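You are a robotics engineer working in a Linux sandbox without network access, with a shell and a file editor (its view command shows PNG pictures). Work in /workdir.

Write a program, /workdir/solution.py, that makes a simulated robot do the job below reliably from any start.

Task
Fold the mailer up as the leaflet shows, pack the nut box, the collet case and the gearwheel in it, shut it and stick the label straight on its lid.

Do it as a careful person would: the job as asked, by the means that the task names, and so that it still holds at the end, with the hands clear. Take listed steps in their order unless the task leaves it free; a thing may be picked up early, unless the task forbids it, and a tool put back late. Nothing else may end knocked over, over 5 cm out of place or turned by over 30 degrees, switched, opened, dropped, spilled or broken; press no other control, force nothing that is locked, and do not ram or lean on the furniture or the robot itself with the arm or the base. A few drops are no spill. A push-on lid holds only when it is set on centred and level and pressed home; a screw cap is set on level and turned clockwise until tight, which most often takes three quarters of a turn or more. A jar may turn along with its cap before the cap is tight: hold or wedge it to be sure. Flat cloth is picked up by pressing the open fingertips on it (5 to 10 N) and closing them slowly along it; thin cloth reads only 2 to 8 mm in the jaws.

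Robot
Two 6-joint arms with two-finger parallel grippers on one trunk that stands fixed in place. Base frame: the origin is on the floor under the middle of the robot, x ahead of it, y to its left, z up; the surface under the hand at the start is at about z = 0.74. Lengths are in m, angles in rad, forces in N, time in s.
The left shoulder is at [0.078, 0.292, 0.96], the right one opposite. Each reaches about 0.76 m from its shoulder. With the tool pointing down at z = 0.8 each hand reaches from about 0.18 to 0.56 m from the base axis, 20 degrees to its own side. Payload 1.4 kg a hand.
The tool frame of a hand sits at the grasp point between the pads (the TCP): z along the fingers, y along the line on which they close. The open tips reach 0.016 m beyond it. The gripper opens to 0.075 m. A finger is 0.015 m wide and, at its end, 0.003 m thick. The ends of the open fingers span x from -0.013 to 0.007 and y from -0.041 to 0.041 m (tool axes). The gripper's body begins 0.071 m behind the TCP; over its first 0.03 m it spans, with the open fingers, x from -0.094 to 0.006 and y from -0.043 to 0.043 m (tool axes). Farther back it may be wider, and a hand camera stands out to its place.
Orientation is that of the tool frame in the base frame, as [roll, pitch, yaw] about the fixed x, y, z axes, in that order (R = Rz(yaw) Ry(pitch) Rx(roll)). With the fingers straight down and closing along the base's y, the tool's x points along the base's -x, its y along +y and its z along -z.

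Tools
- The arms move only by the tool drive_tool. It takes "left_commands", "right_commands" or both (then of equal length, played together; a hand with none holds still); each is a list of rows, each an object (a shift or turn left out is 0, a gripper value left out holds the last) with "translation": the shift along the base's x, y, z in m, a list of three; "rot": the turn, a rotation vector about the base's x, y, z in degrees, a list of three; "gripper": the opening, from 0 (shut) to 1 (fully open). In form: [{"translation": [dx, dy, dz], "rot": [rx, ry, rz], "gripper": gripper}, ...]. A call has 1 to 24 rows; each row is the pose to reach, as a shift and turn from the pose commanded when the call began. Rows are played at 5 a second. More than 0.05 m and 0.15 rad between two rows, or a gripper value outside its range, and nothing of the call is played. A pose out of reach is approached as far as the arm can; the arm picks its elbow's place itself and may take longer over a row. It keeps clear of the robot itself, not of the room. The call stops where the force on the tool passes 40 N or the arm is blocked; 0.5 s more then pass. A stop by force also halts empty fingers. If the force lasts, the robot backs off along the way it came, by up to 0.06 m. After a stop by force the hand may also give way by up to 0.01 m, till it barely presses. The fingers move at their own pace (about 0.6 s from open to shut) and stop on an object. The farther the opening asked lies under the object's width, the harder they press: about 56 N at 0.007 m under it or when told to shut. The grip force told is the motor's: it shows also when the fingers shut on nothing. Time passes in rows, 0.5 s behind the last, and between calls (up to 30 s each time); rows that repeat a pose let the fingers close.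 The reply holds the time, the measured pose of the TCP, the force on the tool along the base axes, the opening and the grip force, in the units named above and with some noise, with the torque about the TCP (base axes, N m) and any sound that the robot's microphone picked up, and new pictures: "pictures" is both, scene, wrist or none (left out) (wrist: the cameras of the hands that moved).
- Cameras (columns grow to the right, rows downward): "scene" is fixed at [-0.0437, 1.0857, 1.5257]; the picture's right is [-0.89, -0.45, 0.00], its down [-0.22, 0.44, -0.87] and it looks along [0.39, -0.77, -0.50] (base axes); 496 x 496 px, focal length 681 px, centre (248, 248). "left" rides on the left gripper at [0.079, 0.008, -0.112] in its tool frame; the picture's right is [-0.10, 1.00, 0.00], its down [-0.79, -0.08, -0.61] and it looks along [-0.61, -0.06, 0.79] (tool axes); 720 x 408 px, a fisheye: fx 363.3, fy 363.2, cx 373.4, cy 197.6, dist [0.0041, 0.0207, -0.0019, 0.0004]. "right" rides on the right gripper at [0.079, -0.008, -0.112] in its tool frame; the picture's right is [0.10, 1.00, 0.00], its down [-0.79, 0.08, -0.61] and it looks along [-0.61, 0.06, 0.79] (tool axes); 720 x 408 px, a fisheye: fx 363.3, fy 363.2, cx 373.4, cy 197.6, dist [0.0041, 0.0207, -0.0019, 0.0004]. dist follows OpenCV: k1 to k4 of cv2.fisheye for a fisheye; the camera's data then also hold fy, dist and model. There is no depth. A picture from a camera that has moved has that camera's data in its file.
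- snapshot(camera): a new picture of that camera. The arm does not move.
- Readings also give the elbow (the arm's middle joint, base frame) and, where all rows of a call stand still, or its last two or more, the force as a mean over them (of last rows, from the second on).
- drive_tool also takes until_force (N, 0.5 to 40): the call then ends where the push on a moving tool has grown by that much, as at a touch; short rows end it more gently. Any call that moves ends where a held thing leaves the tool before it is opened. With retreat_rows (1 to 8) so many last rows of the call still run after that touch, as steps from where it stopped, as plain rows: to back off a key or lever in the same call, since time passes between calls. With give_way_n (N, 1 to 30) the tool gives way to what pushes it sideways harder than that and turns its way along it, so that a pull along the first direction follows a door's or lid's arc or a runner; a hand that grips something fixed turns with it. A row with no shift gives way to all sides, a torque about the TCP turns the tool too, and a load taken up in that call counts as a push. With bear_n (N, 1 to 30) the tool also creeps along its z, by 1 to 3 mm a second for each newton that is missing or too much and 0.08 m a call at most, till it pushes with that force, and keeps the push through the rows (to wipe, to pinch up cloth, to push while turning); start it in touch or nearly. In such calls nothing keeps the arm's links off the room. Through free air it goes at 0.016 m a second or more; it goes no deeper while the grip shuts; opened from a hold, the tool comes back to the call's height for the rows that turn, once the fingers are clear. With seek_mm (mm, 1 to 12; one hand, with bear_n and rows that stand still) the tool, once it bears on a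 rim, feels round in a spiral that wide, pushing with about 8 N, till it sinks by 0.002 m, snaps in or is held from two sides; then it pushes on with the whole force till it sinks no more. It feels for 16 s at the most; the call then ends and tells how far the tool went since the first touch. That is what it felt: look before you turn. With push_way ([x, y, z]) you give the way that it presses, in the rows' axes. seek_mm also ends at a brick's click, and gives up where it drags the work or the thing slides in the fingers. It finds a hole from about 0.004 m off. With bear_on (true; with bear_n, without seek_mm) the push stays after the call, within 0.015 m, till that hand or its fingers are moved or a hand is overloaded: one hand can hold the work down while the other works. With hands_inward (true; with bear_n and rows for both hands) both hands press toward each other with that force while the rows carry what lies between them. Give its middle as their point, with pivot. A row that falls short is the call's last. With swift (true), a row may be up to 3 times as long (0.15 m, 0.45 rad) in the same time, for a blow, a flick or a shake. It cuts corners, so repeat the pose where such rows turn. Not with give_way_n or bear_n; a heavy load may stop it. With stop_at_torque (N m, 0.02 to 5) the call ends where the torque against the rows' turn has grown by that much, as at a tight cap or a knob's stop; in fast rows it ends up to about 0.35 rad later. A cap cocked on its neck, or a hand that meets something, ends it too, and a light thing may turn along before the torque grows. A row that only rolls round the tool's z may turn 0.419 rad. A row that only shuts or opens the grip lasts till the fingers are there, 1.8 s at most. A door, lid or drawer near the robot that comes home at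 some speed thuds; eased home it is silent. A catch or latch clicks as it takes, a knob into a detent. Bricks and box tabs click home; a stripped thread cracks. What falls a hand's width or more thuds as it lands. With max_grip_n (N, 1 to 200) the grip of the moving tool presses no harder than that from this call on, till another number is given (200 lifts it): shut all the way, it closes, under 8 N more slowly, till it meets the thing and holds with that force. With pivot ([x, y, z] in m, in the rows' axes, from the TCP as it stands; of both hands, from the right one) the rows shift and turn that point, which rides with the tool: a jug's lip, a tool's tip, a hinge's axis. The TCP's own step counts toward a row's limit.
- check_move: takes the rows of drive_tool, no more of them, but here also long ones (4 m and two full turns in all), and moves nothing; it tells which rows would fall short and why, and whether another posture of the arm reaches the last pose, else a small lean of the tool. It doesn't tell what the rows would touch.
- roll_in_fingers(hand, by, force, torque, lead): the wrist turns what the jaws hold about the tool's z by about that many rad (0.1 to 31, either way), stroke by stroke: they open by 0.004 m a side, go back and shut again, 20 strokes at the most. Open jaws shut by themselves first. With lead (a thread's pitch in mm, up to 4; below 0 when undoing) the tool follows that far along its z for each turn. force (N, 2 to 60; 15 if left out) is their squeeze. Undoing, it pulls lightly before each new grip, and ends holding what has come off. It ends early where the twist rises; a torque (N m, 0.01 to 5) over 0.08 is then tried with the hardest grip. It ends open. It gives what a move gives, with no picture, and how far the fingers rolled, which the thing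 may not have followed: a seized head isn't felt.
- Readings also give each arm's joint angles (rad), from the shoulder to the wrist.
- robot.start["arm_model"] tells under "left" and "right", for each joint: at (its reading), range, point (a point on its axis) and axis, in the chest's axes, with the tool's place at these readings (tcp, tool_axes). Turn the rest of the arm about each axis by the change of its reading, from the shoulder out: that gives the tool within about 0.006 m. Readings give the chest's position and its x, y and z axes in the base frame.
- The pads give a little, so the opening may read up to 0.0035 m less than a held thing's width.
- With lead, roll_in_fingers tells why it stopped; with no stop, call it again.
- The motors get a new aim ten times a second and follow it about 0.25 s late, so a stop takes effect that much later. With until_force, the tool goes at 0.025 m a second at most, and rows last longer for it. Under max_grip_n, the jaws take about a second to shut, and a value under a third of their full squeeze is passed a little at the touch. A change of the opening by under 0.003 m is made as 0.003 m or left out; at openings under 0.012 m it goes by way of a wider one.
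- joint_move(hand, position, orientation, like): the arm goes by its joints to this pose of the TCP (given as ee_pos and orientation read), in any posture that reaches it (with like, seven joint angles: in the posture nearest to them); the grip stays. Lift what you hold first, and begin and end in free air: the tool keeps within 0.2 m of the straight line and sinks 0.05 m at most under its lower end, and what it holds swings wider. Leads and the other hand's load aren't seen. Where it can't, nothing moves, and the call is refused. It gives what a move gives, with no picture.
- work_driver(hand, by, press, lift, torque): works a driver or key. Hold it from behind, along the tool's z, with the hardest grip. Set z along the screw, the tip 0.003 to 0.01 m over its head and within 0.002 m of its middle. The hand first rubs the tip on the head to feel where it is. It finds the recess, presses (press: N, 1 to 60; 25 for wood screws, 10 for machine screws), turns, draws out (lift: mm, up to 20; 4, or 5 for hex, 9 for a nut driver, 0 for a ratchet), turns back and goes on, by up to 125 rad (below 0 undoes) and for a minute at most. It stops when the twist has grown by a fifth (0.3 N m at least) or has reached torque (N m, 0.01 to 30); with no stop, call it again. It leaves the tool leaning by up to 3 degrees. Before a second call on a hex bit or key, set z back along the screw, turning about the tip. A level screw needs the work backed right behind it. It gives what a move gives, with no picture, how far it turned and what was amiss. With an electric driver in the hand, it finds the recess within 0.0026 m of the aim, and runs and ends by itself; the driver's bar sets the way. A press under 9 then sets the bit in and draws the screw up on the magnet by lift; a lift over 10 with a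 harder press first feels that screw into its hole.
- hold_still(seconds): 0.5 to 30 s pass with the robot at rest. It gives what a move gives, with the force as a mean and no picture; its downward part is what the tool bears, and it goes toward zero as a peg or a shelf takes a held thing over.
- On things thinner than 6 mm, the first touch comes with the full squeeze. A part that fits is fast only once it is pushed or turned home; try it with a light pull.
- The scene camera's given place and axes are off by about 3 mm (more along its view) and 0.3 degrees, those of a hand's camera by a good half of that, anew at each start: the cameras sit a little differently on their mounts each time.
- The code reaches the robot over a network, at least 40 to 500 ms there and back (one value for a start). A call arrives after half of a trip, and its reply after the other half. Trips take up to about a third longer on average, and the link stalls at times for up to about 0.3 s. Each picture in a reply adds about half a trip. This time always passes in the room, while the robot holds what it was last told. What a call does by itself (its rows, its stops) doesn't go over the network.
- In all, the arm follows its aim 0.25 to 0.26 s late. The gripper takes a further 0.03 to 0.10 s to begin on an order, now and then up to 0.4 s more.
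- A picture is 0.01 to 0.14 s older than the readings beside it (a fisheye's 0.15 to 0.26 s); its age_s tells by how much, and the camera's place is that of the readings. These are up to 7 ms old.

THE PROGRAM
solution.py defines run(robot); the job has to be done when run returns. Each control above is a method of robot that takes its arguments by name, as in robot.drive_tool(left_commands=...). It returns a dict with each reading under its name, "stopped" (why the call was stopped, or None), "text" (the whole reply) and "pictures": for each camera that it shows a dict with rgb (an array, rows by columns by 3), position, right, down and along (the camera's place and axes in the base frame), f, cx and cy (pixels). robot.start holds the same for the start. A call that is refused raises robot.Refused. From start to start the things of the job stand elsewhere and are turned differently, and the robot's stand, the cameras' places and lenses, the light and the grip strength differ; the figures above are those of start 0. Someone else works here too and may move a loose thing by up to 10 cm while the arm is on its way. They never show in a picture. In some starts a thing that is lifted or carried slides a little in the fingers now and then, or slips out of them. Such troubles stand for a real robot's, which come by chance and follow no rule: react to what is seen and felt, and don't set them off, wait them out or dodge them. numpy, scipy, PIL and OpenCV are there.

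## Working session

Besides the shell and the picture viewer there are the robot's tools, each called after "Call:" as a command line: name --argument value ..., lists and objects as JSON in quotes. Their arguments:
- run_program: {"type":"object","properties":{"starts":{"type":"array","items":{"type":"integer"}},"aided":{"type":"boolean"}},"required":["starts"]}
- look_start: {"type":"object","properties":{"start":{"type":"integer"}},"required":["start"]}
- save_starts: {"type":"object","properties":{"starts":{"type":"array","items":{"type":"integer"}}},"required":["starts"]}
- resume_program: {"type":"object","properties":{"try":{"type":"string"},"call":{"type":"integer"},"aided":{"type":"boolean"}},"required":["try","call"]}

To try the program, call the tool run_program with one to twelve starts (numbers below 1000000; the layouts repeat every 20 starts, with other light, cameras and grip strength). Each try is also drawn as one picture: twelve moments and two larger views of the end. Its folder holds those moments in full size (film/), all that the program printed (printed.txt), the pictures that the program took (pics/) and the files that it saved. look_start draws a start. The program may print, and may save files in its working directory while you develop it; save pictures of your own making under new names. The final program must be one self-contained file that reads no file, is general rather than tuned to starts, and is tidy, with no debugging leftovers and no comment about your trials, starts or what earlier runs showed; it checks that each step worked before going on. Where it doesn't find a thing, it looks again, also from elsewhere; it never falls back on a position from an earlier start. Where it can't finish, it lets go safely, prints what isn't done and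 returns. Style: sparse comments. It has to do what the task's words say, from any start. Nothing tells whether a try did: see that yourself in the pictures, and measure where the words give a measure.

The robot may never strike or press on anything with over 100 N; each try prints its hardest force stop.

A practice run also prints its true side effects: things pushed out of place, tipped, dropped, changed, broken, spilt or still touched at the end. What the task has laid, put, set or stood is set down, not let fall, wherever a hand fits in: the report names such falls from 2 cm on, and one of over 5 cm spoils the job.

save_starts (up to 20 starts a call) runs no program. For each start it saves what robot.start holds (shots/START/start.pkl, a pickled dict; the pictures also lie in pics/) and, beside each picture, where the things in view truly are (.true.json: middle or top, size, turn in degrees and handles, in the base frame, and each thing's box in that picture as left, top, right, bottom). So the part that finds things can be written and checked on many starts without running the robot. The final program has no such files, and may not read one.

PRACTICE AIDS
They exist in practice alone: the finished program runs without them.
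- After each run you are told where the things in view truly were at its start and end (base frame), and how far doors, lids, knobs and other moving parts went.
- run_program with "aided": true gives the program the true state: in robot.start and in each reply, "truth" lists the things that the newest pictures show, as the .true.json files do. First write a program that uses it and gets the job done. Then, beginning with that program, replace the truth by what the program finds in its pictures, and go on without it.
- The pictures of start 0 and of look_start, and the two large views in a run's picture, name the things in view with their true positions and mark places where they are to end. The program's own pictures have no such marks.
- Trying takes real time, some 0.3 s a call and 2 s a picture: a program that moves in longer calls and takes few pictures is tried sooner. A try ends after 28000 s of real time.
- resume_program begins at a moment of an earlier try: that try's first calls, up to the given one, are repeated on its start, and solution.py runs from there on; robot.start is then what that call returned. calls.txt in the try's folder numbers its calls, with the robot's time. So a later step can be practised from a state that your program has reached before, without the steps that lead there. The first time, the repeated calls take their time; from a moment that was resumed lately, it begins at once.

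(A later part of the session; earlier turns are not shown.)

```bash
cd /workdir/dev; cat ops.py ops2.py
```

```text
OTHER={'left':'right','right':'left'}; SIDE={'left':1,'right':-1}
NAMES={'front wall':'front','back wall':'back','lid':'lid','tuck flap':'flap'}
for _w,_n in(('left','L'),('right','R')):
    NAMES.update({f'{_w} front ear':'front ear'+_n,f'{_w} back ear':'back ear'+_n,f'{_w} outer wall':'outer'+_n,f'{_w} wall top':'top'+_n,f'{_w} inner wall':'inner'+_n,f'{_w} lid wing':'wing'+_n})
def sin(a): return math.sin(math.radians(a))
def cos(a): return math.cos(math.radians(a))
class Job:
    quiet=()
    def __init__(s,b,F,folds=None): s.b=b; s.F=F; s.folds=dict(folds or {})
    def A(s,x,y,z,*a,**k): return s.F@aim(np.array([x,y,z])/1e3,*a,**k)
    def V(s,*v): return s.F[:3,:3]@v
    def P(s,h,p,R,t):
        s.b.at[h]=np.array(t)/1e3; return s.F@pose((np.array(p,float)-R@t)/1e3,R)
    def go(s,h,G=None,g=None,f=None,**kw):
        a={h:G,'g'+h[0]:None if g is None else (np.array(g)/75).clip(0,1)}
        if np.ndim(a['g'+h[0]])==0 and g is not None: a['g'+h[0]]=float(a['g'+h[0]])
        if f is not None: a['f'+h[0]]=np.array(f,float)@s.F[:3,:3].T
        return s.b.go(**a,**kw)
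    def lag(s,h): b=s.b; return 1e3*s.F[:3,:3].T@(apply(b.goal[h],b.at[h])-apply(b.true(h),b.at[h]))
    def op(s,h): return s.b.last[h+'_opening']*1e3
    def grip(s,h): return s.b.last[h+'_gripper_force']
    def wait(s,t): s.b.last=dict(s.b.last,**s.b.r.hold_still(seconds=t)); s.b.n+=1; s.b.heard+=[l for l in s.b.last['text'].split('\n') if l.startswith('heard')]
    def look(s,cam,move=True):
        s.b.snap(cam); seen={}; m=''
        for t in s.b.last['truth']:
            if t['name']=='mailer':
                m=f"M {t['centre']} {t['yaw']+90:.0f} {t['tilt']}"
                if move: s.F=pose([t['centre'][0],t['centre'][1],0.74],rz(t['yaw']+90))
            elif t['name'][7:] in NAMES and 'now' in t: seen[NAMES[t['name'][7:]]]=t['now']
        s.folds.update(seen)
        return m+' '+' '.join(f"{k.replace('front ear','fe').replace('back ear','be')} {v:.0f}" for k,v in sorted(seen.items()) if abs(v)>1.5 and (k not in s.quiet or abs(v-89)>9))
    def see(s,tag,h,cam=None,move=False):
        b=s.b; p=1e3*apply(inv(s.F),apply(b.true(h),b.at[h])); g=1e3*apply(inv(s.F),apply(b.goal[h],b.at[h])); f=s.F[:3,:3].T@b.push(h)
        n=lambda v,k:','.join(f'{x:.{k}f}' for x in v)
        print(f'{tag} n{b.n} p {n(p,0)} lag {n(g-p,0)} F {n(f,1)} op {s.op(h):.1f} g {s.grip(h)}','' if cam is False else '| '+s.look(cam or h,move))
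    def save(s,name): checkpoint(s.b,name,F=s.F,folds=s.folds,at=s.b.at)
    def press(s,h,x,y,az,pitch,force=22,spin=0):
        s.b.at[h]=TIP; s.held=np.array([x,y]); G=lambda z,d=0:pose(-d*s.A(x,y,z,az,pitch,0,spin)[:3,2])@s.A(x,y,z,az,pitch,0,spin)
        s.go(h,[G(50,0.06),G(10)],0,hold=1,max_grip_n=30)
        T,Jm=s.b.ch[h].jac(s.b.q(h)); force=min(force,4.0/np.abs(Jm[2,3:]+np.cross(Jm[3:,3:].T,T[:3,:3]@TIP)[:,2]).max())
        for k in range(3):
            s.go(h,G(3),f=(0,0,-4),hold=2); s.go(h,G(3),f=(0,0,-force),hold=5,ramp=5)
            s.see(f'hold {s.b.last[h+"_wrist_force"]}',h,False)
            if not s.b.last['stopped']: break
            force*=0.8
    def release(s,h):
        b=s.b; s.go(h,f=(0,0,0),G=b.goal[h],hold=2); s.go(h,pose([0,0,0.047]-0.06*b.goal[h][:3,2])@b.goal[h])
    def arc(s,h,W,T,A,f,tol=0.002,tries=4,most=8,gain=150):
        b=s.b
        for k in range(tries):
            s.go(h,[W(a) for a in A],f=[f*T(a) for a in A],hold=2); A=A[-1:]
            lag=(apply(b.goal[h],b.at[h])-apply(b.true(h),b.at[h]))@s.V(*T(A[0]))
            f=min(f+max(lag,-0.005)*gain,most); print(f'   arc lag {lag*1e3:.1f} f {f:.1f}')
            if lag<tol: break
        return f
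    def pad(s,h,hinge,az,sg,op,pitch):
        Z=rz(az); u=lambda a:Z@[cos(a),0,sin(a)]
        def P(a,r,lean,dz=0,dy=0):
            R=Z@ry(-lean)@rz(sg*90)@ry(-pitch)@DOWN
            return s.P(h,np.r_[hinge,dz]+r*u(a)+Z@[0,dy,0],R,np.array([4 if pitch>0 else -3,np.sign((Z.T@R[:,1])[0])*op/2,16]))
        def aimed(f,a,r):
            d=Z.T@(np.r_[s.held-hinge,0]-r*u(a)); return f+Z[:,1]*(Z[:,0]@f)*d[1]/d[0]
        return u,P,aimed
    def carry(s,h,hinge,az,sg,length,top,lean=lambda a:-8,pitch=0,side=0,op=40,push=7,wait=8,stops=()):
        u,P,aimed=s.pad(h,hinge,az,sg,op,pitch); l0=lean(0)
        force=lambda a:aimed(-push*u(a)+(0.5+a/60)*u(a+90),a,length)
        s.go(h,P(0,length+8,l0,50,side),op,f=(0,0,0),hold=2,max_grip_n=40); s.go(h,P(0,length+8,l0,5,side),hold=1)
        s.go(h,P(0,length+7,l0,0,side),f=(0,0,-4),hold=2)
        s.go(h,[P(0,length+3,l0),P(0,length,l0)],f=aimed(-push*u(0),0,length)+[0,0,-4],hold=3,step=0.005); s.see('contact',h,False)
        s.go(h,P(1,length,l0),f=aimed(-push*u(0),0,length),hold=1); A=[2,3.5,5,6.5,8]+list(range(11,top+1,3)); i=0
        for e in list(stops)+[top]:
            B=[a for a in A[i:] if a<=e]; i+=len(B)
            s.go(h,[P(a,length,lean(a)) for a in B],f=[force(a) for a in B],hold=1); s.see(f' {B[-1]}',h); a=B[-1]
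            if s.grip(h)<0.4 and a<60: print('SLIPPED'); break
        s.wait(wait)
        s.go(h,P(a,length,lean(a)),f=(0,0,0),hold=1)
        s.go(h,[P(x,length+4+2*k,lean(x)) for k,x in enumerate(np.linspace(a,a*0.6,5))])
        s.go(h,pose(-0.05*s.b.goal[h][:3,2])@s.b.goal[h],hold=1); s.see('rest',h,move=True)
    def seat(s,h,hinge,az,sg,length,a0,top,pitch=0,op=40,lean=-8):
        u,P,aimed=s.pad(h,hinge,az,sg,op,pitch)
        W=lambda a:P(a,length,lean,1.5-13) if a<85 else P(a,length-14,lean,1.5)
        s.go(h,[P(a0-10,length+10,lean,50),P(a0-10,length+10,lean,-min(12,(length+10)*sin(a0-10)-3))],op,hold=1,max_grip_n=40)
        s.go(h,W(a0),f=aimed(-(3*cos(a0)+2)*u(0),a0,length),hold=1)
        A=np.arange(a0+5,min(top,80)+1,5.)
        s.go(h,[W(a) for a in A],f=[aimed(-(3*cos(a)+2.5)*u(0),a,length) for a in A],hold=1); s.see('seat',h)
        return W,lambda a:u(a+90)
def resume(robot):
    b=Bot(robot); restore(b,CP); b.at=CP.get('at',b.at); return b,Job(b,CP['F'],CP.get('folds'))
def flick(s,h,hinge,az,sg,length,top,pitch=0,side=0,op=20,push=8,wait=4,lean=-5):
    u,P,aimed=s.pad(h,hinge,az,sg,op,pitch)
    force=lambda a:aimed(-push*u(a)+(2+a/60)*u(a+90),a,length)
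    s.go(h,P(0,length+8,lean,50,side),op,f=(0,0,0),hold=2,max_grip_n=40); s.go(h,P(0,length+8,lean,5,side),hold=1)
    s.go(h,P(0,length+7,lean,0,side),f=(0,0,-5),hold=2)
    s.go(h,[P(0,length+3,lean),P(0,length,lean)],f=aimed(-push*u(0),0,length)+[0,0,-5],hold=3,step=0.005); s.see('contact',h,False)
    A=[0,3,7]+list(range(12,top+1,6))
    s.go(h,[P(a,length,lean) for a in A],f=[force(a) for a in A],hold=1); s.see('top',h); a=A[-1]
    s.wait(wait); s.see('held',h,False)
    s.go(h,P(a,length,lean),f=(0,0,0),hold=1)
    s.go(h,[P(x,length+4+k,lean,0,side*k/4) for k,x in enumerate(np.linspace(a,a*0.4,5))],hold=1); s.see('rest',h,move=True)
def hook(s,h,hinge,az,sg,length,a0,top,op=30):
    u,P,aimed=s.pad(h,hinge,az,sg,op,0); lean=lambda a:max(-8,a-52)
    def W(a,r=length,d=10,dy=0): G=P(a,r,lean(a),0,dy); return pose(d/1e3*G[:3,2])@G
    s.go(h,W(a0,length+7,min(10,length*sin(a0)-1),-8),op,hold=2)
    force=lambda a:aimed(-(2*cos(a)+2.5)*u(lean(a)),a,length)
    s.go(h,W(a0,d=min(10,length*sin(a0))),f=force(a0),hold=2); s.see('seat',h)
    for A in(np.arange(a0+5,50,5.),np.arange(50,top+1,5.)):
        s.go(h,[W(a) for a in A],f=[force(a) for a in A],hold=1); s.see(f' {A[-1]:.0f}',h)
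    s.wait(8)
    s.go(h,[W(a,length+2) for a in np.linspace(top,top*0.55,4)],f=[(0,0,0)],hold=1); s.go(h,W(top*0.45,length+5,5,-3),hold=1); s.see('rest',h)
    s.go(h,W(top*0.45,length+5,-15,-3)); s.go(h,pose(s.V(-0.05,-0.04,0.04))@s.b.goal[h],hold=1); s.see('off',h,move=True)
class Edge:
    """Poses that put a point of the outer pad on the free edge of a panel."""
    def __init__(s,j,h,hinge,az,length,pitch,op=40):
        s.j=j; s.h=h; s.hinge=np.array(hinge,float); s.Z=rz(az); s.length=length; s.pitch=pitch; s.op=op
        s.sg=-1 if az%360 in(90,180) else 1; s.off=np.zeros(3)
    def u(s,a): return s.Z@[cos(a),0,sin(a)]
    def at(s,a,lean,depth=0,out=0,up=0,op=None):
        R=s.Z@ry(lean)@rz(s.sg*90)@ry(-s.pitch)@DOWN; op=s.op if op is None else op
        t=np.array([(4 if s.pitch>0 else -3)-depth/3,np.sign((s.Z.T@R[:,1])[0])*op/2,16-depth])
        return s.j.P(s.h,np.r_[s.hinge,up]+s.length*s.u(a)+out*s.u(0)+s.off,R,t)
    def zero(s,*axes):
        d=-s.j.lag(s.h)
        for v in axes: s.off=s.off+v*np.clip(v@d,-7,7)
        print('   off',np.round(s.off,1))
    def force(s,a,push,lift=0):
        f=-push*s.u(a)+lift*s.u(a+90)
        if s.j.held is None: return f
        d=s.Z.T@(np.r_[s.j.held-s.hinge,0]-s.length*s.u(a)); return f+s.Z[:,1]*(s.Z[:,0]@f)*d[1]/d[0]
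    def pry(s,top=45,lean=12,push=7):
        j,h=s.j,s.h; down=np.array([0,0,-6])
        j.go(h,s.at(0,lean,0,8,50),s.op,f=(0,0,0),hold=2,max_grip_n=40); j.go(h,s.at(0,lean,0,8,5),hold=1)
        j.go(h,s.at(0,lean,0,7),f=down,hold=2)
        j.go(h,[s.at(0,lean,0,3),s.at(0,lean)],f=s.force(0,push)+down,hold=3,step=0.005); j.see('contact',h,False)
        A=[0,1,3,6]+list(range(10,top+1,5))
        j.go(h,[s.at(a,lean) for a in A],f=[s.force(a,push,1+a/40) for a in A],hold=1); ok=j.grip(h)>0.6; j.see('top',h)
        if ok: j.wait(2)
        j.go(h,s.at(top,lean),f=(0,0,0),hold=1)
        j.go(h,[s.at(a,lean,0,2+3*k) for k,a in enumerate(np.linspace(top,top*0.5,5))],hold=1); j.see('rest',h,move=True)
        return ok
    def seat(s,a0,top,lean=12,push=3):
        j,h=s.j,s.h; s.depth=d=float(np.clip(s.length*sin(a0)-3,2,22))
        j.go(h,[s.at(a0,lean,d,14,d+5),s.at(a0,lean,d,14,1)],s.op,f=(0,0,0),hold=1,max_grip_n=40)
        j.go(h,s.at(a0,lean,d,0,1),f=s.force(0,push+2*cos(a0)),hold=2)
        A=np.linspace(a0,top,int((top-a0)/5)+2)[1:]
        j.go(h,[s.at(a,lean,d,0,1) for a in A],f=[s.force(a/2,push*cos(a)+2.5,1) for a in A],hold=1); j.see('seat',h)
    def grab(s,a0,lean=12,force=25):
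        j,h=s.j,s.h; a=90-lean; s.seat(a0,a,lean)
        O=np.linspace(s.op,6,6)
        j.go(h,[s.at(a,lean,s.depth,0,1,o) for o in O],O,f=(0,0,0),hold=1)
        j.go(h,g=0,hold=5,max_grip_n=force); j.see('grab',h)
        return j.op(h)>1.2
Job.held=None
def hinge_turn(j,h,key,a0,A):
    G=j.b.goal[h]; T=lambda a:frames(j.F,dict(j.folds,**{key:a}))[key]; L=inv(T(a0))@G
    return [T(a)@L for a in A]
class Grip:
    """A pinch on the faces of a panel: fingertips at xy, pointing along az (both on the flat blank)."""
    def __init__(s,j,h,key,xy,az,flip=None):
        s.j=j; s.h=h; s.key=key; d=np.array([cos(az),sin(az),0]); best=[]
        for f in([flip] if flip else(1,-1)):
            y=np.array([0,0,f*1.]); R=np.c_[np.cross(y,d),y,d]; s.L=pose(np.r_[xy,1.5]/1e3-R@TIP,R)
            q,e=j.b.ch[h].ik(s.at(),j.b.q(h)); best.append((e*100+abs(q[5])*0.1,f,s.L))
        s.L=min(best)[2]
    def at(s,back=0,**folds): return frames(s.j.F,dict(s.j.folds,**folds))[s.key]@s.L@pose([0,0,-back/1e3])
    def take(s,op=40,force=30,back=45):
        j,h=s.j,s.h; j.b.at[h]=TIP
        j.go(h,s.at(back),op,f=(0,0,0),hold=1,max_grip_n=force); j.go(h,s.at(),hold=2); j.go(h,g=0,hold=5); j.see('take',h)
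        return j.op(h)>1.2
    def fold(s,key,A,**kw): return s.j.go(s.h,[s.at(**{key:a}) for a in A],**kw)
def drop(j,h,op=40,back=60):
    j.go(h,j.b.goal[h],f=(0,0,0)); j.go(h,g=op,hold=3); j.go(h,j.b.goal[h]@pose([0,0,-back/1e3]))
```

```bash
cd /workdir/dev; cat ops3.py ops4.py
```

```text
def front_wall(j):
    b=j.b; h='right'
    j.press('left',25,70,-90,38)
    Edge(j,h,(-51.5,-25),180,65,8).pry()
    e=Edge(j,h,(-51.5,-48),180,65,26,op=60); e.seat(max(j.folds.get('front',0),7),78,lean=8)
    e.length=50; W=lambda a:e.at(a,8); T=lambda a:e.u(a+90)
    f=j.arc(h,W,T,[90,110,120,132,140,147],4,0.001,5,12,700); j.see(f'f {f:.1f}',h); j.wait(8)
    j.go(h,[W(a) for a in(110,85,68)],f=(0,0,0),hold=2,ramp=1)
    j.go(h,e.at(68,8,0,0,70),hold=1); j.see('rest',h,move=True)
    j.release('left')
def wing_lift(j):
    b=j.b; h='right'
    j.go(h,j.A(100,-160,130,0,15),30)
    j.press('left',150,10,-70,32)
    e=Edge(j,h,(178,-72.5),-90,55.5,14); e.pry(35)
    a0=max(j.folds.get('wingR',0),6); d=55.5*sin(a0)+1.5
    j.go(h,e.at(a0,12,d,10),40,f=(0,0,-3),hold=1,max_grip_n=7)
    j.go(h,e.at(a0,12,d),f=e.force(0,5)+[0,0,-2],hold=2)
    K=[(a,np.interp(a,[20,55],[12,35]),np.interp(a,[a0,30,55],[d,d,20])) for a in np.linspace(a0,55,9)[1:]]
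    j.go(h,[e.at(a,l,d) for a,l,d in K],f=[e.force(a/2,np.interp(a,[10,40],[5,2]),0.7) for a,_,_ in K],hold=1); j.see('seat',h)
    O=np.linspace(40,6,4); j.go(h,[e.at(55,35,20,0,1,o) for o in O],O,f=[(0,0,0)],hold=1); j.go(h,g=0,hold=4); j.see('grab',h); assert j.op(h)>1
    j.release('left'); j.press('left',-3,45,-90,35,18)
    def W(a,w,d):
        z=np.array([-sin(d),cos(d),0]); y=np.array([0,0,1.]); R=np.c_[np.cross(y,z),y,z]; b.at[h]=np.array([-0.003,0,0.008])
        return frames(j.F,{'back':a,'wingR':w})['wingR']@pose(np.array([0.177,-0.116,0.0015])-R@b.at[h],R)
    T=lambda a:np.array([-sin(a),0,cos(a)])
    L=lambda a:W(a,np.interp(a,[0,55,88],[55,42,8]),np.interp(a,[0,88],[-14,44]))
    for A in([2,5,8,12,16,20,25,30],np.arange(35,66,5.),np.arange(68,89,4.)):
        j.go(h,[L(a) for a in A],f=[(1+a/100)*T(a) for a in A],hold=1); j.see(f' {A[-1]}',h)
    j.go(h,W(88,-3,44),hold=2,max_grip_n=20); j.see(' flat',h); j.wait(5)
    j.go(h,[W(80,-3,44),W(72,0,44),W(66,3,42)],f=[(0,0,0)],hold=1)
    j.go(h,g=60,hold=2); j.go(h,pose(-0.05*b.goal[h][:3,2])@b.goal[h],hold=1); j.see('rest',h,move=True)
    j.release('left')
def hook(j):
    b=j.b; h='right'; a=j.folds['back']; y=5
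    j.press('left',0,188,-90,38,20)
    def P(r,t,yaw,p,d=0): return j.P(h,(51.5+r*cos(t),y,1.5+r*sin(t)),rz(yaw)@ry(-p)@DOWN,np.array([4,0,16.-d]))
    T=lambda a:np.array([-sin(a),0,cos(a)])
    j.go(h,[P(245,a+20,20,30),P(245,a+5,20,30)],0,max_grip_n=20); j.go(h,P(240,a,20,np.interp(a,[40,75],[34,22]),28),hold=1)
    A=np.linspace(a,100,9); W=[P(222-(t-a)/20,t,20-(t-a)/4,np.interp(t,[40,75,100],[32,20,4]),28) for t in A]
    j.go(h,W,f=[0.9*T(t)-np.interp(t,[50,80],[1,0])*np.array([cos(t),0,sin(t)]) for t in A],step=0.03,hold=1); j.see(' up',h,'scene')
    Ws=[(192,110),(150,108),(105,112),(97,125),(75,122),(57,120)]
    j.go(h,[P(r,t,0,0) for r,t in Ws],f=1.8*T(120),ramp=3,step=0.012,hold=1)
    f=j.arc(h,lambda t:P(55,t,0,0),T,[125,130,136,142],4,0.001,5,12,700); j.see(f' f {f:.1f}',h,'scene')
    j.wait(8)
    j.go(h,[P(58,115,0,0),P(65,95,0,0),P(90,80,0,0),P(130,70,0,5),P(190,66,0,15),P(250,68,10,25)],f=[(0,0,0)],step=0.02,hold=1); j.see('rest',h,'scene')
def tilt(yaw,az,p,sg=-1):
    yaw,az=-sg*yaw,-sg*az
    return rotv(np.radians(p)*np.array([sin(az),-cos(az),0]))@rz(yaw)@DOWN
_z=np.arange(16,-45,-2.); _x=np.interp(-_z,[-16,0,20,44],[-9,-22,-42,-75]); _t=np.interp(-_z,[-16,0,20,44],[3,6,10,17])
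SHUT=np.array([(x0+(4-x0)*u,s*t,z) for z,x0,t in zip(_z,_x,_t) for u in np.linspace(0,1,7) for s in(1,-1)])/1e3
def touch(j,h,key,xy,R,gap=0,inside=False,**folds):
    """The shut fingers, turned by R, resting against the panel's outer (or inner) face with their tip over xy."""
    T=frames(np.eye(4),dict(j.folds,**folds))[key]; poly=PANELS[key][3][:,:2].astype(np.float32); s=-1 if inside else 1
    G=pose(apply(T,[xy[0]/1e3,xy[1]/1e3,0.003*inside])-R@TIP,R); P=apply(inv(T)@G,SHUT)
    k=max((i for i,p in enumerate(P) if cv2.pointPolygonTest(poly,(float(p[0]),float(p[1])),False)>0),key=lambda i:s*P[i,2])
    G[:3,3]-=T[:3,2]*(P[k,2]-0.003*inside+s*gap/1e3); j.b.at[h]=TIP
    return j.F@G,s*T[:3,2]
def ear(j,h,end,top=143):
    sg=SIDE[h]; key=end+' ear'+'RL'[sg>0]; ex=1 if end=='back' else -1; a0=j.folds[end]
    if end=='front': R=lambda w:tilt(np.interp(w,[0,60],[115,92]),87,45,sg)
    else: R=lambda w:tilt(*[np.interp(w,[-8,20,50,90,120,143],v) for v in([45,28,2,-35,-42,-60],[90,80,70,55,56,50],[38,50,52,52,53,48])],sg)
    W=lambda w,gap=0:touch(j,h,key,(ex*(51.5+np.interp(w,[45,130],[13,17 if ex<0 else 25])),sg*119),R(w),gap,**{key:w,end:np.interp(w,[0,35],[a0,90])})
    w0=j.folds.get(key,0); G=W(w0,10)[0]; j.go(h,[pose(-0.05*G[:3,2]+[0,0,0.02])@G,G],0,f=(0,0,0),hold=1,max_grip_n=20); j.see('by',h)
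    for A in([w0,10,20,30],[45,60],[75,90],[105,120,130,top]):
        j.go(h,[W(w)[0] for w in A],f=[W(w)[1]*(0.7+w/150) for w in A],step=0.01,hold=1); j.see(f' {A[-1]}',h,'scene')
    j.wait(7); j.see('held',h)
    j.go(h,[W(w)[0] for w in(120,100,80,68)]+[W(64,4)[0]],f=[(0,0,0)],step=0.02)
    G=j.b.goal[h]; j.go(h,pose(-0.05*G[:3,2]+j.V(0,0,0.03))@G,hold=1); j.see('rest',h,move=True)
def inner_up(j,h):
    sg=SIDE[h]; n='RL'[sg>0]
    e=Edge(j,h,(-33,sg*151.7),sg*90,66.4,10)
    if j.folds.get('inner'+n,0)<12: e.pry()
    e.seat(max(j.folds.get('inner'+n,0)+j.folds.get('top'+n,0),8),90,lean=5); j.wait(4)
    j.go(h,[e.at(a,5,e.depth,2) for a in(75,60,48)]+[e.at(45,5,0,8,30)],f=(0,0,0),ramp=1); j.see('inner',h,move=True)
def side_folds(n,o,t):
    top=float(np.interp(t,[0,50,120,150,180],[0,4,25,50,90])); return {'outer'+n:o,'top'+n:top,'inner'+n:t-top}
def outer_up(j,h):
    sg=SIDE[h]; n='RL'[sg>0]; key='inner'+n; t0=j.folds[key]+j.folds.get('top'+n,0)
    def W(o,t,d,back=0):
        T=frames(j.F,side_folds(n,o,t))[key]; z=np.array([sin(d),-sg*cos(d),0]); y=np.array([0,0,-sg*1.]); R=np.c_[np.cross(y,z),y,z]
        return T@pose(np.array([-0.012,sg*0.196,0.0015])-R@TIP,R)@pose([0,0,-back/1e3])
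    j.b.at[h]=TIP; j.go(h,W(0,t0,12,40),30,f=(0,0,0),hold=1,max_grip_n=12); j.go(h,W(0,t0,12),hold=1); j.go(h,g=0,hold=5); j.see('take',h,False)
    K=[(0,t0+10),(5,70),(15,72),(30,65),(45,55),(60,43),(75,30),(88,20)]
    j.go(h,[W(o,t,np.interp(o,[0,45],[12,28])) for o,t in K],f=[(0,-sg*1.0*sin(o),1.0*cos(o)) for o,t in K],step=0.015,hold=1); j.see('up',h); j.wait(5)
    j.go(h,[W(75,28,28),W(60,35,28),W(52,38,28)],f=[(0,0,0)],step=0.02); j.go(h,g=30,hold=3); j.go(h,W(52,38,28,40),hold=1); j.see('rest',h)
def roll_over(j,h):
    sg=SIDE[h]; n='RL'[sg>0]; key='inner'+n; t0=j.folds[key]+j.folds.get('top'+n,0); o0=j.folds['outer'+n]
    R=lambda roll,p=33:rx(-sg*roll)@ry(-p)@DOWN
    W=lambda o,t,roll,gap=0:touch(j,h,key,(-5,sg*195),R(roll),gap,**side_folds(n,o,t))
    G=W(o0,t0,25,8)[0]; j.go(h,[pose([0,sg*0.01,0.04])@G,G],0,f=(0,0,0),hold=1,max_grip_n=30)
    K=[(o0+3,t0+10,25),(o0+8,65,20),(o0+12,85,15),(o0+12,105,10),(o0+12,168-o0-2,5)]
    j.go(h,[W(*k)[0] for k in K],f=[W(*k)[1]*0.7 for k in K],step=0.015,hold=1); j.see('over',h); o,t=K[-1][:2]
    j.save('h')
    def S(o,t,roll=None,op=None):
        T=frames(np.eye(4),side_folds(n,o,t)); A=apply(T[key],[0.008,sg*0.197,0])*1e3; B=apply(T['outer'+n],[0.008,sg*0.131,0])*1e3; B[2]=min(B[2],A[2])
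        if roll is None: roll=math.degrees(math.atan2(A[2]-B[2],abs(B[1]-A[1])))
        if op is None: op=np.linalg.norm(A-B)
        return j.P(h,A+[0,0,3*abs(cos(o+t))],R(roll),np.array([-3,-sg*op/2,16.])),op
    def do(K,tag,**kw):
        G=[S(*k) for k in K]; P=[];O=[]; A,a=j.b.goal[h],j.op(h)
        for B,c in G:
            m=max(steps(A,B,0.006,0.1),int(abs(c-a)/8)+1); P+=[lerp(A,B,i/m) for i in range(1,m+1)]; O+=list(np.linspace(a,c,m+1)[1:]); A,a=B,c
        j.go(h,P,O,hold=2,**kw); j.see(tag,h)
    do([(o,t,5,70),(o,t,37,70)],'open',f=(0,0,-0.7))
    do([(o,t),(75,105),(90,92)],'carry',f=(0,-sg*1.2,-0.5))
    do([(90,110),(90,130)],'down',f=(0,-sg*0.7,-1))
    do([(90,150)],'down',f=(0,0,-0.5))
    j.save('i')
    latch(j,h)
def latch(j,h):
    sg=SIDE[h]; W=lambda x,z,p=38:j.P(h,(x,sg*80.5,z),ry(-p)@DOWN,np.array([4,0,16.]))
    j.go(h,W(12,42,33),26,f=(0,0,0),hold=1,max_grip_n=15); j.see('a',h)
    j.go(h,[W(20,26),W(24,16)],hold=2,step=0.005); j.see('b',h)
    j.go(h,g=0,hold=6); j.see('shut',h); print('     ',j.look('scene',False))
    j.go(h,g=14,hold=4); j.go(h,W(24,6),f=(0,0,-10),hold=4); j.see('press',h)
    j.go(h,g=0,hold=6); j.see('shut',h); print('     ',j.look('scene',False))
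    j.go(h,g=30,hold=4); j.go(h,W(24,16),f=(0,0,0),hold=2); j.see('free',h)
def upright(j,h,end):
    sg=SIDE[h]; ex=1 if end=='back' else -1; R=tilt(45,90,50,sg) if ex>0 else tilt(100,87,40,sg)
    W=lambda a,gap=0,y=70:touch(j,h,end,(ex*(51.5+32),sg*y),R,gap,**{end:a}); a=j.folds[end]
    G=pose(j.V(0,sg*0.07,0.01))@W(a,12)[0]; j.go(h,[pose([0,0,0.07])@G,G,W(a,12)[0]],0,f=(0,0,0),hold=1); j.see('by',h,False)
    j.go(h,[W(a)[0],W(93)[0]],f=W(90)[1]*1.5,hold=3,step=0.006); j.see('up',h,'scene')
    j.go(h,[W(a,12)[0],G,pose([0,0,0.07])@G],f=[(0,0,0)],hold=1); j.see('rest',h,'scene')
def flatten(j,h):
    sg=SIDE[h]; key='inner'+'RL'[sg>0]; W=lambda a,gap=0:touch(j,h,key,(-20,sg*200),rx(sg*15)@ry(-10)@DOWN,gap,True,**{key:a})
    a=j.folds[key]; G=W(a,10)[0]; j.go(h,[pose([0,0,0.04])@G,G],0,f=(0,0,0),hold=1,max_grip_n=20)
    A=np.linspace(a,0,6); j.go(h,[W(a)[0] for a in A],f=[W(a)[1]*1 for a in A]); j.go(h,W(0)[0],f=(0,0,-4),hold=2); j.wait(4)
    j.go(h,[W(10)[0],W(20,8)[0]],f=[(0,0,0)]); j.go(h,pose([0,0,0.07])@j.b.goal[h],hold=1); j.see('flat',h,move=True)
def sweep(j,h,hinge,az,length,a0,top,pitch,lean,deep=18,push=4,wait=6,back=0.62):
    """Shut fingers get under a panel's free edge and push it round."""
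    e=Edge(j,h,hinge,az,length,pitch); d0=min(length*sin(a0)+1.5,deep)
    def W(a,out=0,up=0):
        l=lean(a); d=float(np.interp(a,[52,76],[d0,deep])); e.length=length
        if a>101-l: e.length=length-d; d=0
        return e.at(a,l,d,out,up,-6-0.38*d)
    F=lambda a:e.force(a/2,np.interp(a,[5,45,70],[push,1.5,0]),0)+e.u(a+90)*(0.7+a/200)+[0,0,np.interp(a,[a0,a0+8,70,90],[0,1.8,1.8,0])]
    down=np.array([0,0,-3.*(d0<deep)])
    j.go(h,[W(a0,14,45),W(a0,12,3)],0,f=(0,0,0),hold=1,max_grip_n=20); j.go(h,W(a0,10),f=down,hold=1)
    j.go(h,[W(a0,4),W(a0)],f=e.force(0,push)+down,hold=2,step=0.005); j.see('contact',h,False)
    A=[a0,a0+2,a0+5]+list(np.arange(a0+10,top-3,6))+[top]
    for B in([a for a in A if a<50],[a for a in A if a>=50]): j.go(h,[W(a) for a in B],f=[F(a) for a in B],hold=1); j.see(f' {B[-1]:.0f}',h)
    j.wait(wait)
    j.go(h,[W(a) for a in np.linspace(top,top*back-8,6)],f=[(0,0,0)]); a=top*back-8
    j.go(h,[W(a,10,3),W(a,20,50)],hold=1); j.see('rest',h,move=True)
def crease(j,h):
    sg=SIDE[h]; n='RL'[sg>0]
    sweep(j,h,(-25,sg*151.7),sg*90,66.4,j.folds['inner'+n],170,21,lambda a:np.interp(a,[90,150],[25,10]))
def outer_push(j,h):
    sg=SIDE[h]; n='RL'[sg>0]
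    sweep(j,h,(-28,sg*83.2),sg*90,72.5,3,92,21,lambda a:np.interp(a,[10,45],[25,33]),deep=22,push=6)
def straddle(j,h):
    sg=SIDE[h]; n='RL'[sg>0]; key='inner'+n; t=j.folds[key]+j.folds.get('top'+n,0); o=j.folds['outer'+n]
    R=lambda roll,p=33:rx(-sg*roll)@ry(-p)@DOWN
    def S(o,t,roll=None,op=None):
        T=frames(np.eye(4),side_folds(n,o,t)); A=apply(T[key],[0.008,sg*0.197,0])*1e3; B=apply(T['outer'+n],[0.008,sg*0.131,0])*1e3; B[2]=min(B[2],A[2])
        if roll is None: roll=math.degrees(math.atan2(A[2]-B[2],abs(B[1]-A[1])))
        if op is None: op=np.linalg.norm(A-B)
        return j.P(h,A+[0,0,3*abs(cos(o+t))],R(roll),np.array([-3,-sg*op/2,16.])),op
    def do(K,tag,**kw):
        G=[S(*k) for k in K]; P=[];O=[]; A,a=j.b.goal[h],j.op(h)
        for B,c in G:
            m=max(steps(A,B,0.006,0.1),int(abs(c-a)/8)+1); P+=[lerp(A,B,i/m) for i in range(1,m+1)]; O+=list(np.linspace(a,c,m+1)[1:]); A,a=B,c
        j.go(h,P,O,hold=2,**kw); j.see(tag,h)
    G=S(o,t,37,72)[0]; j.go(h,[pose([0,0,0.02])@G@pose([0,0,-0.05]),G@pose([0,0,-0.012])],72,f=(0,0,0),hold=1,max_grip_n=20); j.see('by',h)
    do([(o,t,37,72),(o+5,t+2)],'on',f=(0,0,-0.5))
    do([(70,t),(90,t)],'carry',f=(0,-sg*1.2,-0.5))
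    do([(90,130)],'down',f=(0,-sg*0.7,-1))
    do([(90,150)],'down',f=(0,0,-0.5))
    j.save('i')
    latch(j,h)
def follow(j,h,W,T,chunks,f,extra=lambda a:0,most=7,gain=0.15,tag=''):
    """Follow an arc in chunks; the push along it adapts to the lag."""
    b=j.b
    for A in chunks:
        for k in range(3):
            j.go(h,[W(a) for a in A],f=[f*T(a)+extra(a) for a in A],hold=1); A=A[-1:]
            lag=1e3*(apply(b.goal[h],b.at[h])-apply(b.true(h),b.at[h]))@j.V(*T(A[0]))
            f=float(np.clip(f+gain*lag,0.5,most)); j.see(f' {tag}{A[0]:.0f} lag {lag:.1f} f {f:.1f}',h,False)
            if lag<6: break
    return f
def outer_push(j,h):
    sg=SIDE[h]; n='RL'[sg>0]; e=Edge(j,h,(-28,sg*83.2),sg*90,72.5,21); T=lambda a:e.u(a+90)
    def W(a,d,l,out=0,up=0):
        e.length=72.5
        if a>103-l: e.length-=d; d=0
        return e.at(a,l,d,out,up,-6-0.38*d)
    for a0,top in((1,50),(None,92)):
        a0=a0 or j.folds['outer'+n]+1; d=min(72.5*sin(a0)+1.5,24); down=np.array([0,0,-3.*(d<24)]); L=lambda a:18 if top<70 else 25
        l=L(0); out=5 if top<70 else 10; up=np.array([0,0,1.])
        j.go(h,[W(a0,d,l,out+4,45),W(a0,d,l,out,5)],0,f=(0,0,0),hold=1,max_grip_n=20)
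        if d<24: j.go(h,W(a0,d,l,out),f=down,hold=1,step=0.001); e.zero(up)
        j.go(h,[W(a0,d,l,out-1),W(a0,d,l,2)],f=e.force(0,5 if top<70 else 3.5)+down*0.6,hold=2,step=0.0015); j.see('contact',h,False)
        if top<70: e.zero(e.u(0))
        A=[a0,a0+2,a0+5]+list(np.arange(a0+10,top-2,5))+[top]; C=[A[:5]]+[A[i:i+3] for i in range(5,len(A),3)]
        follow(j,h,lambda a:W(a,d,L(a)),T,C,2.2,lambda a:e.force(a,np.interp(a,[a0,45,65],[5,2,0])))
        j.see('top',h); j.wait(2 if top<70 else 6)
        a=top*0.62-14; j.go(h,[W(x,d,L(x)) for x in np.linspace(top,a,6)],f=[(0,0,0)])
        j.go(h,[W(a,d,L(a),10,3),W(a,d,25,20,50)],hold=1); j.folds['outer'+n]=0; j.see('rest',h,move=True)
RAIL=np.array([4,0,-65.]); UP=np.array([0,0,1.])
def swing(j,h,hinge,az,length,a0,top,pitch,lean,f0,wait=2,deep=22,most=7,rest=None):
    """Shut fingers take a panel by its free edge and push it round."""
    e=Edge(j,h,hinge,az,length,pitch); T=lambda a:e.u(a+90); flat=a0<6; d0=min(length*sin(a0)+1.5,deep); down=-3.*UP*(d0<deep)
    def W(a,out=0,up=0):
        l=lean(a); d=d0; e.length=length
        if a>103-l: e.length-=d; d=0
        return e.at(a,l,d,out,up,-6-0.38*d)
    out=5 if flat else 10
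    j.go(h,[W(a0,out+4,45),W(a0,out,5)],0,f=(0,0,0),hold=1,max_grip_n=20)
    if d0<deep: j.go(h,W(a0,out),f=down,hold=1,step=0.001); e.zero(UP)
    j.go(h,[W(a0,out-1),W(a0,2)],f=e.force(0,5 if flat else 3.5)+down*0.6,hold=2,step=0.0015); j.see('contact',h,False)
    if flat: e.zero(e.u(0))
    A=[a0,a0+2,a0+5]+list(np.arange(a0+10,top-2,5))+[top]; C=[A[:5]]+[A[i:i+4] for i in range(5,len(A),4)]
    follow(j,h,W,T,C,f0,lambda a:e.force(a,np.interp(a,[a0,45,65],[5 if flat else 3.5,2,0])),most)
    j.see('top',h); j.wait(wait)
    a=rest or top*0.62-14; j.go(h,[W(x) for x in np.linspace(top,a,6)],f=[(0,0,0)])
    j.go(h,[W(a,10,3),W(a,20,50)],hold=1)
def hold_wall(j,h,force=20):
    sg=SIDE[h]; G=lambda z:j.P(h,(-24,sg*80,z),ry(-41)@DOWN,RAIL)
    j.go(h,G(74),30,hold=1,max_grip_n=22); j.go(h,G(69),f=(0,0,-4),step=0.001); j.go(h,g=0,hold=5)
    j.b.twist[h]=j.V(sg*0.7,0,0); j.go(h,G(68),f=(2,0,-force),hold=5); j.held=np.array([-10,sg*80.]); j.see('holder',h)
def side(j,h):
    sg=SIDE[h]; n='RL'[sg>0]
    def get(k): j.folds[k]=0; j.see('rest',h,move=True); return j.folds[k]
    a=j.folds.get('inner'+n,0)
    if a<10: pry(j,h,(-33,sg*153.5),sg*90,64.6,10); a=get('inner'+n); assert a>8
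    swing(j,h,(-25,sg*155.1),sg*90,63,a+1,170,21,lambda a:np.interp(a,[90,150],[25,10]),1.2,6,18); assert get('inner'+n)>70; j.save('n1')
    swing(j,h,(-28,sg*83.2),sg*90,72.5,1,52,21,lambda a:18,2.5); a=get('outer'+n); assert a>8
    swing(j,h,(-28,sg*83.2),sg*90,72.5,a+1,92,21,lambda a:25,2.5,6,24); assert get('outer'+n)>35; j.save('n2')
def latch(j,h):
    sg=SIDE[h]; b=j.b; G=lambda z,y=82:j.P(h,(-24,sg*y,z),ry(-41)@DOWN,RAIL); b.heard.clear()
    j.go(h,j.P(h,(4,sg*76,40),ry(-38)@DOWN,np.array([4,0,16.])),30,f=(0,0,0),hold=1,max_grip_n=4); j.see('a',h)
    j.go(h,G(79,80),hold=1,step=0.006); j.go(h,g=21,hold=3); j.see('b',h)
    j.go(h,G(71),f=(0,0,-4),step=0.001,hold=1); j.go(h,G(70),f=(3,0,-18),hold=4); j.go(h,g=10,hold=6); j.see('in',h)
    for f in(27,30,32,34,34):
        j.go(h,G(70),f=(f/5,0,-f),hold=4); j.wait(2); j.see(f'{f} {b.last[h+"_wrist_force"]}',h)
        if not b.heard: j.go(h,g=20,hold=4); j.wait(2); j.see('open',h)
        if not b.heard: j.go(h,g=10,hold=6); j.see('in',h)
        if b.heard: break
    j.go(h,G(76),f=(0,0,0),hold=3); j.go(h,g=30,hold=3); j.see('free',h)
    return bool(b.heard)
def pry(j,h,hinge,az,length,pitch,top=50,lean=12,push=7):
    """The pad of the open gripper lifts a flat panel by friction on its edge."""
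    e=Edge(j,h,hinge,az,length,pitch); down=-4*UP; W=lambda a,out=0,up=0:e.at(a,lean,0,out,up)
    j.go(h,[W(0,9,50),W(0,6,6)],e.op,f=(0,0,0),hold=1,max_grip_n=40)
    j.go(h,W(0,6),f=down,hold=1,step=0.001); e.zero(UP)
    j.go(h,[W(0,4),W(0,1)],f=e.force(0,push)+down,hold=3,step=0.0015); j.see('contact',h,False); e.zero(e.u(0))
    A=[0,1,3,6]+list(range(10,top+1,5))
    j.go(h,[W(a) for a in A],f=[e.force(a,push,1+a/40) for a in A],hold=1); ok=j.grip(h)>0.6; j.see('top',h)
    if ok: j.wait(2)
    j.go(h,W(top),f=(0,0,0),hold=1)
    j.go(h,[W(a,2+3*k) for k,a in enumerate(np.linspace(top,top*0.5,5))]+[W(top/2,20,35)],hold=1)
    return ok
```

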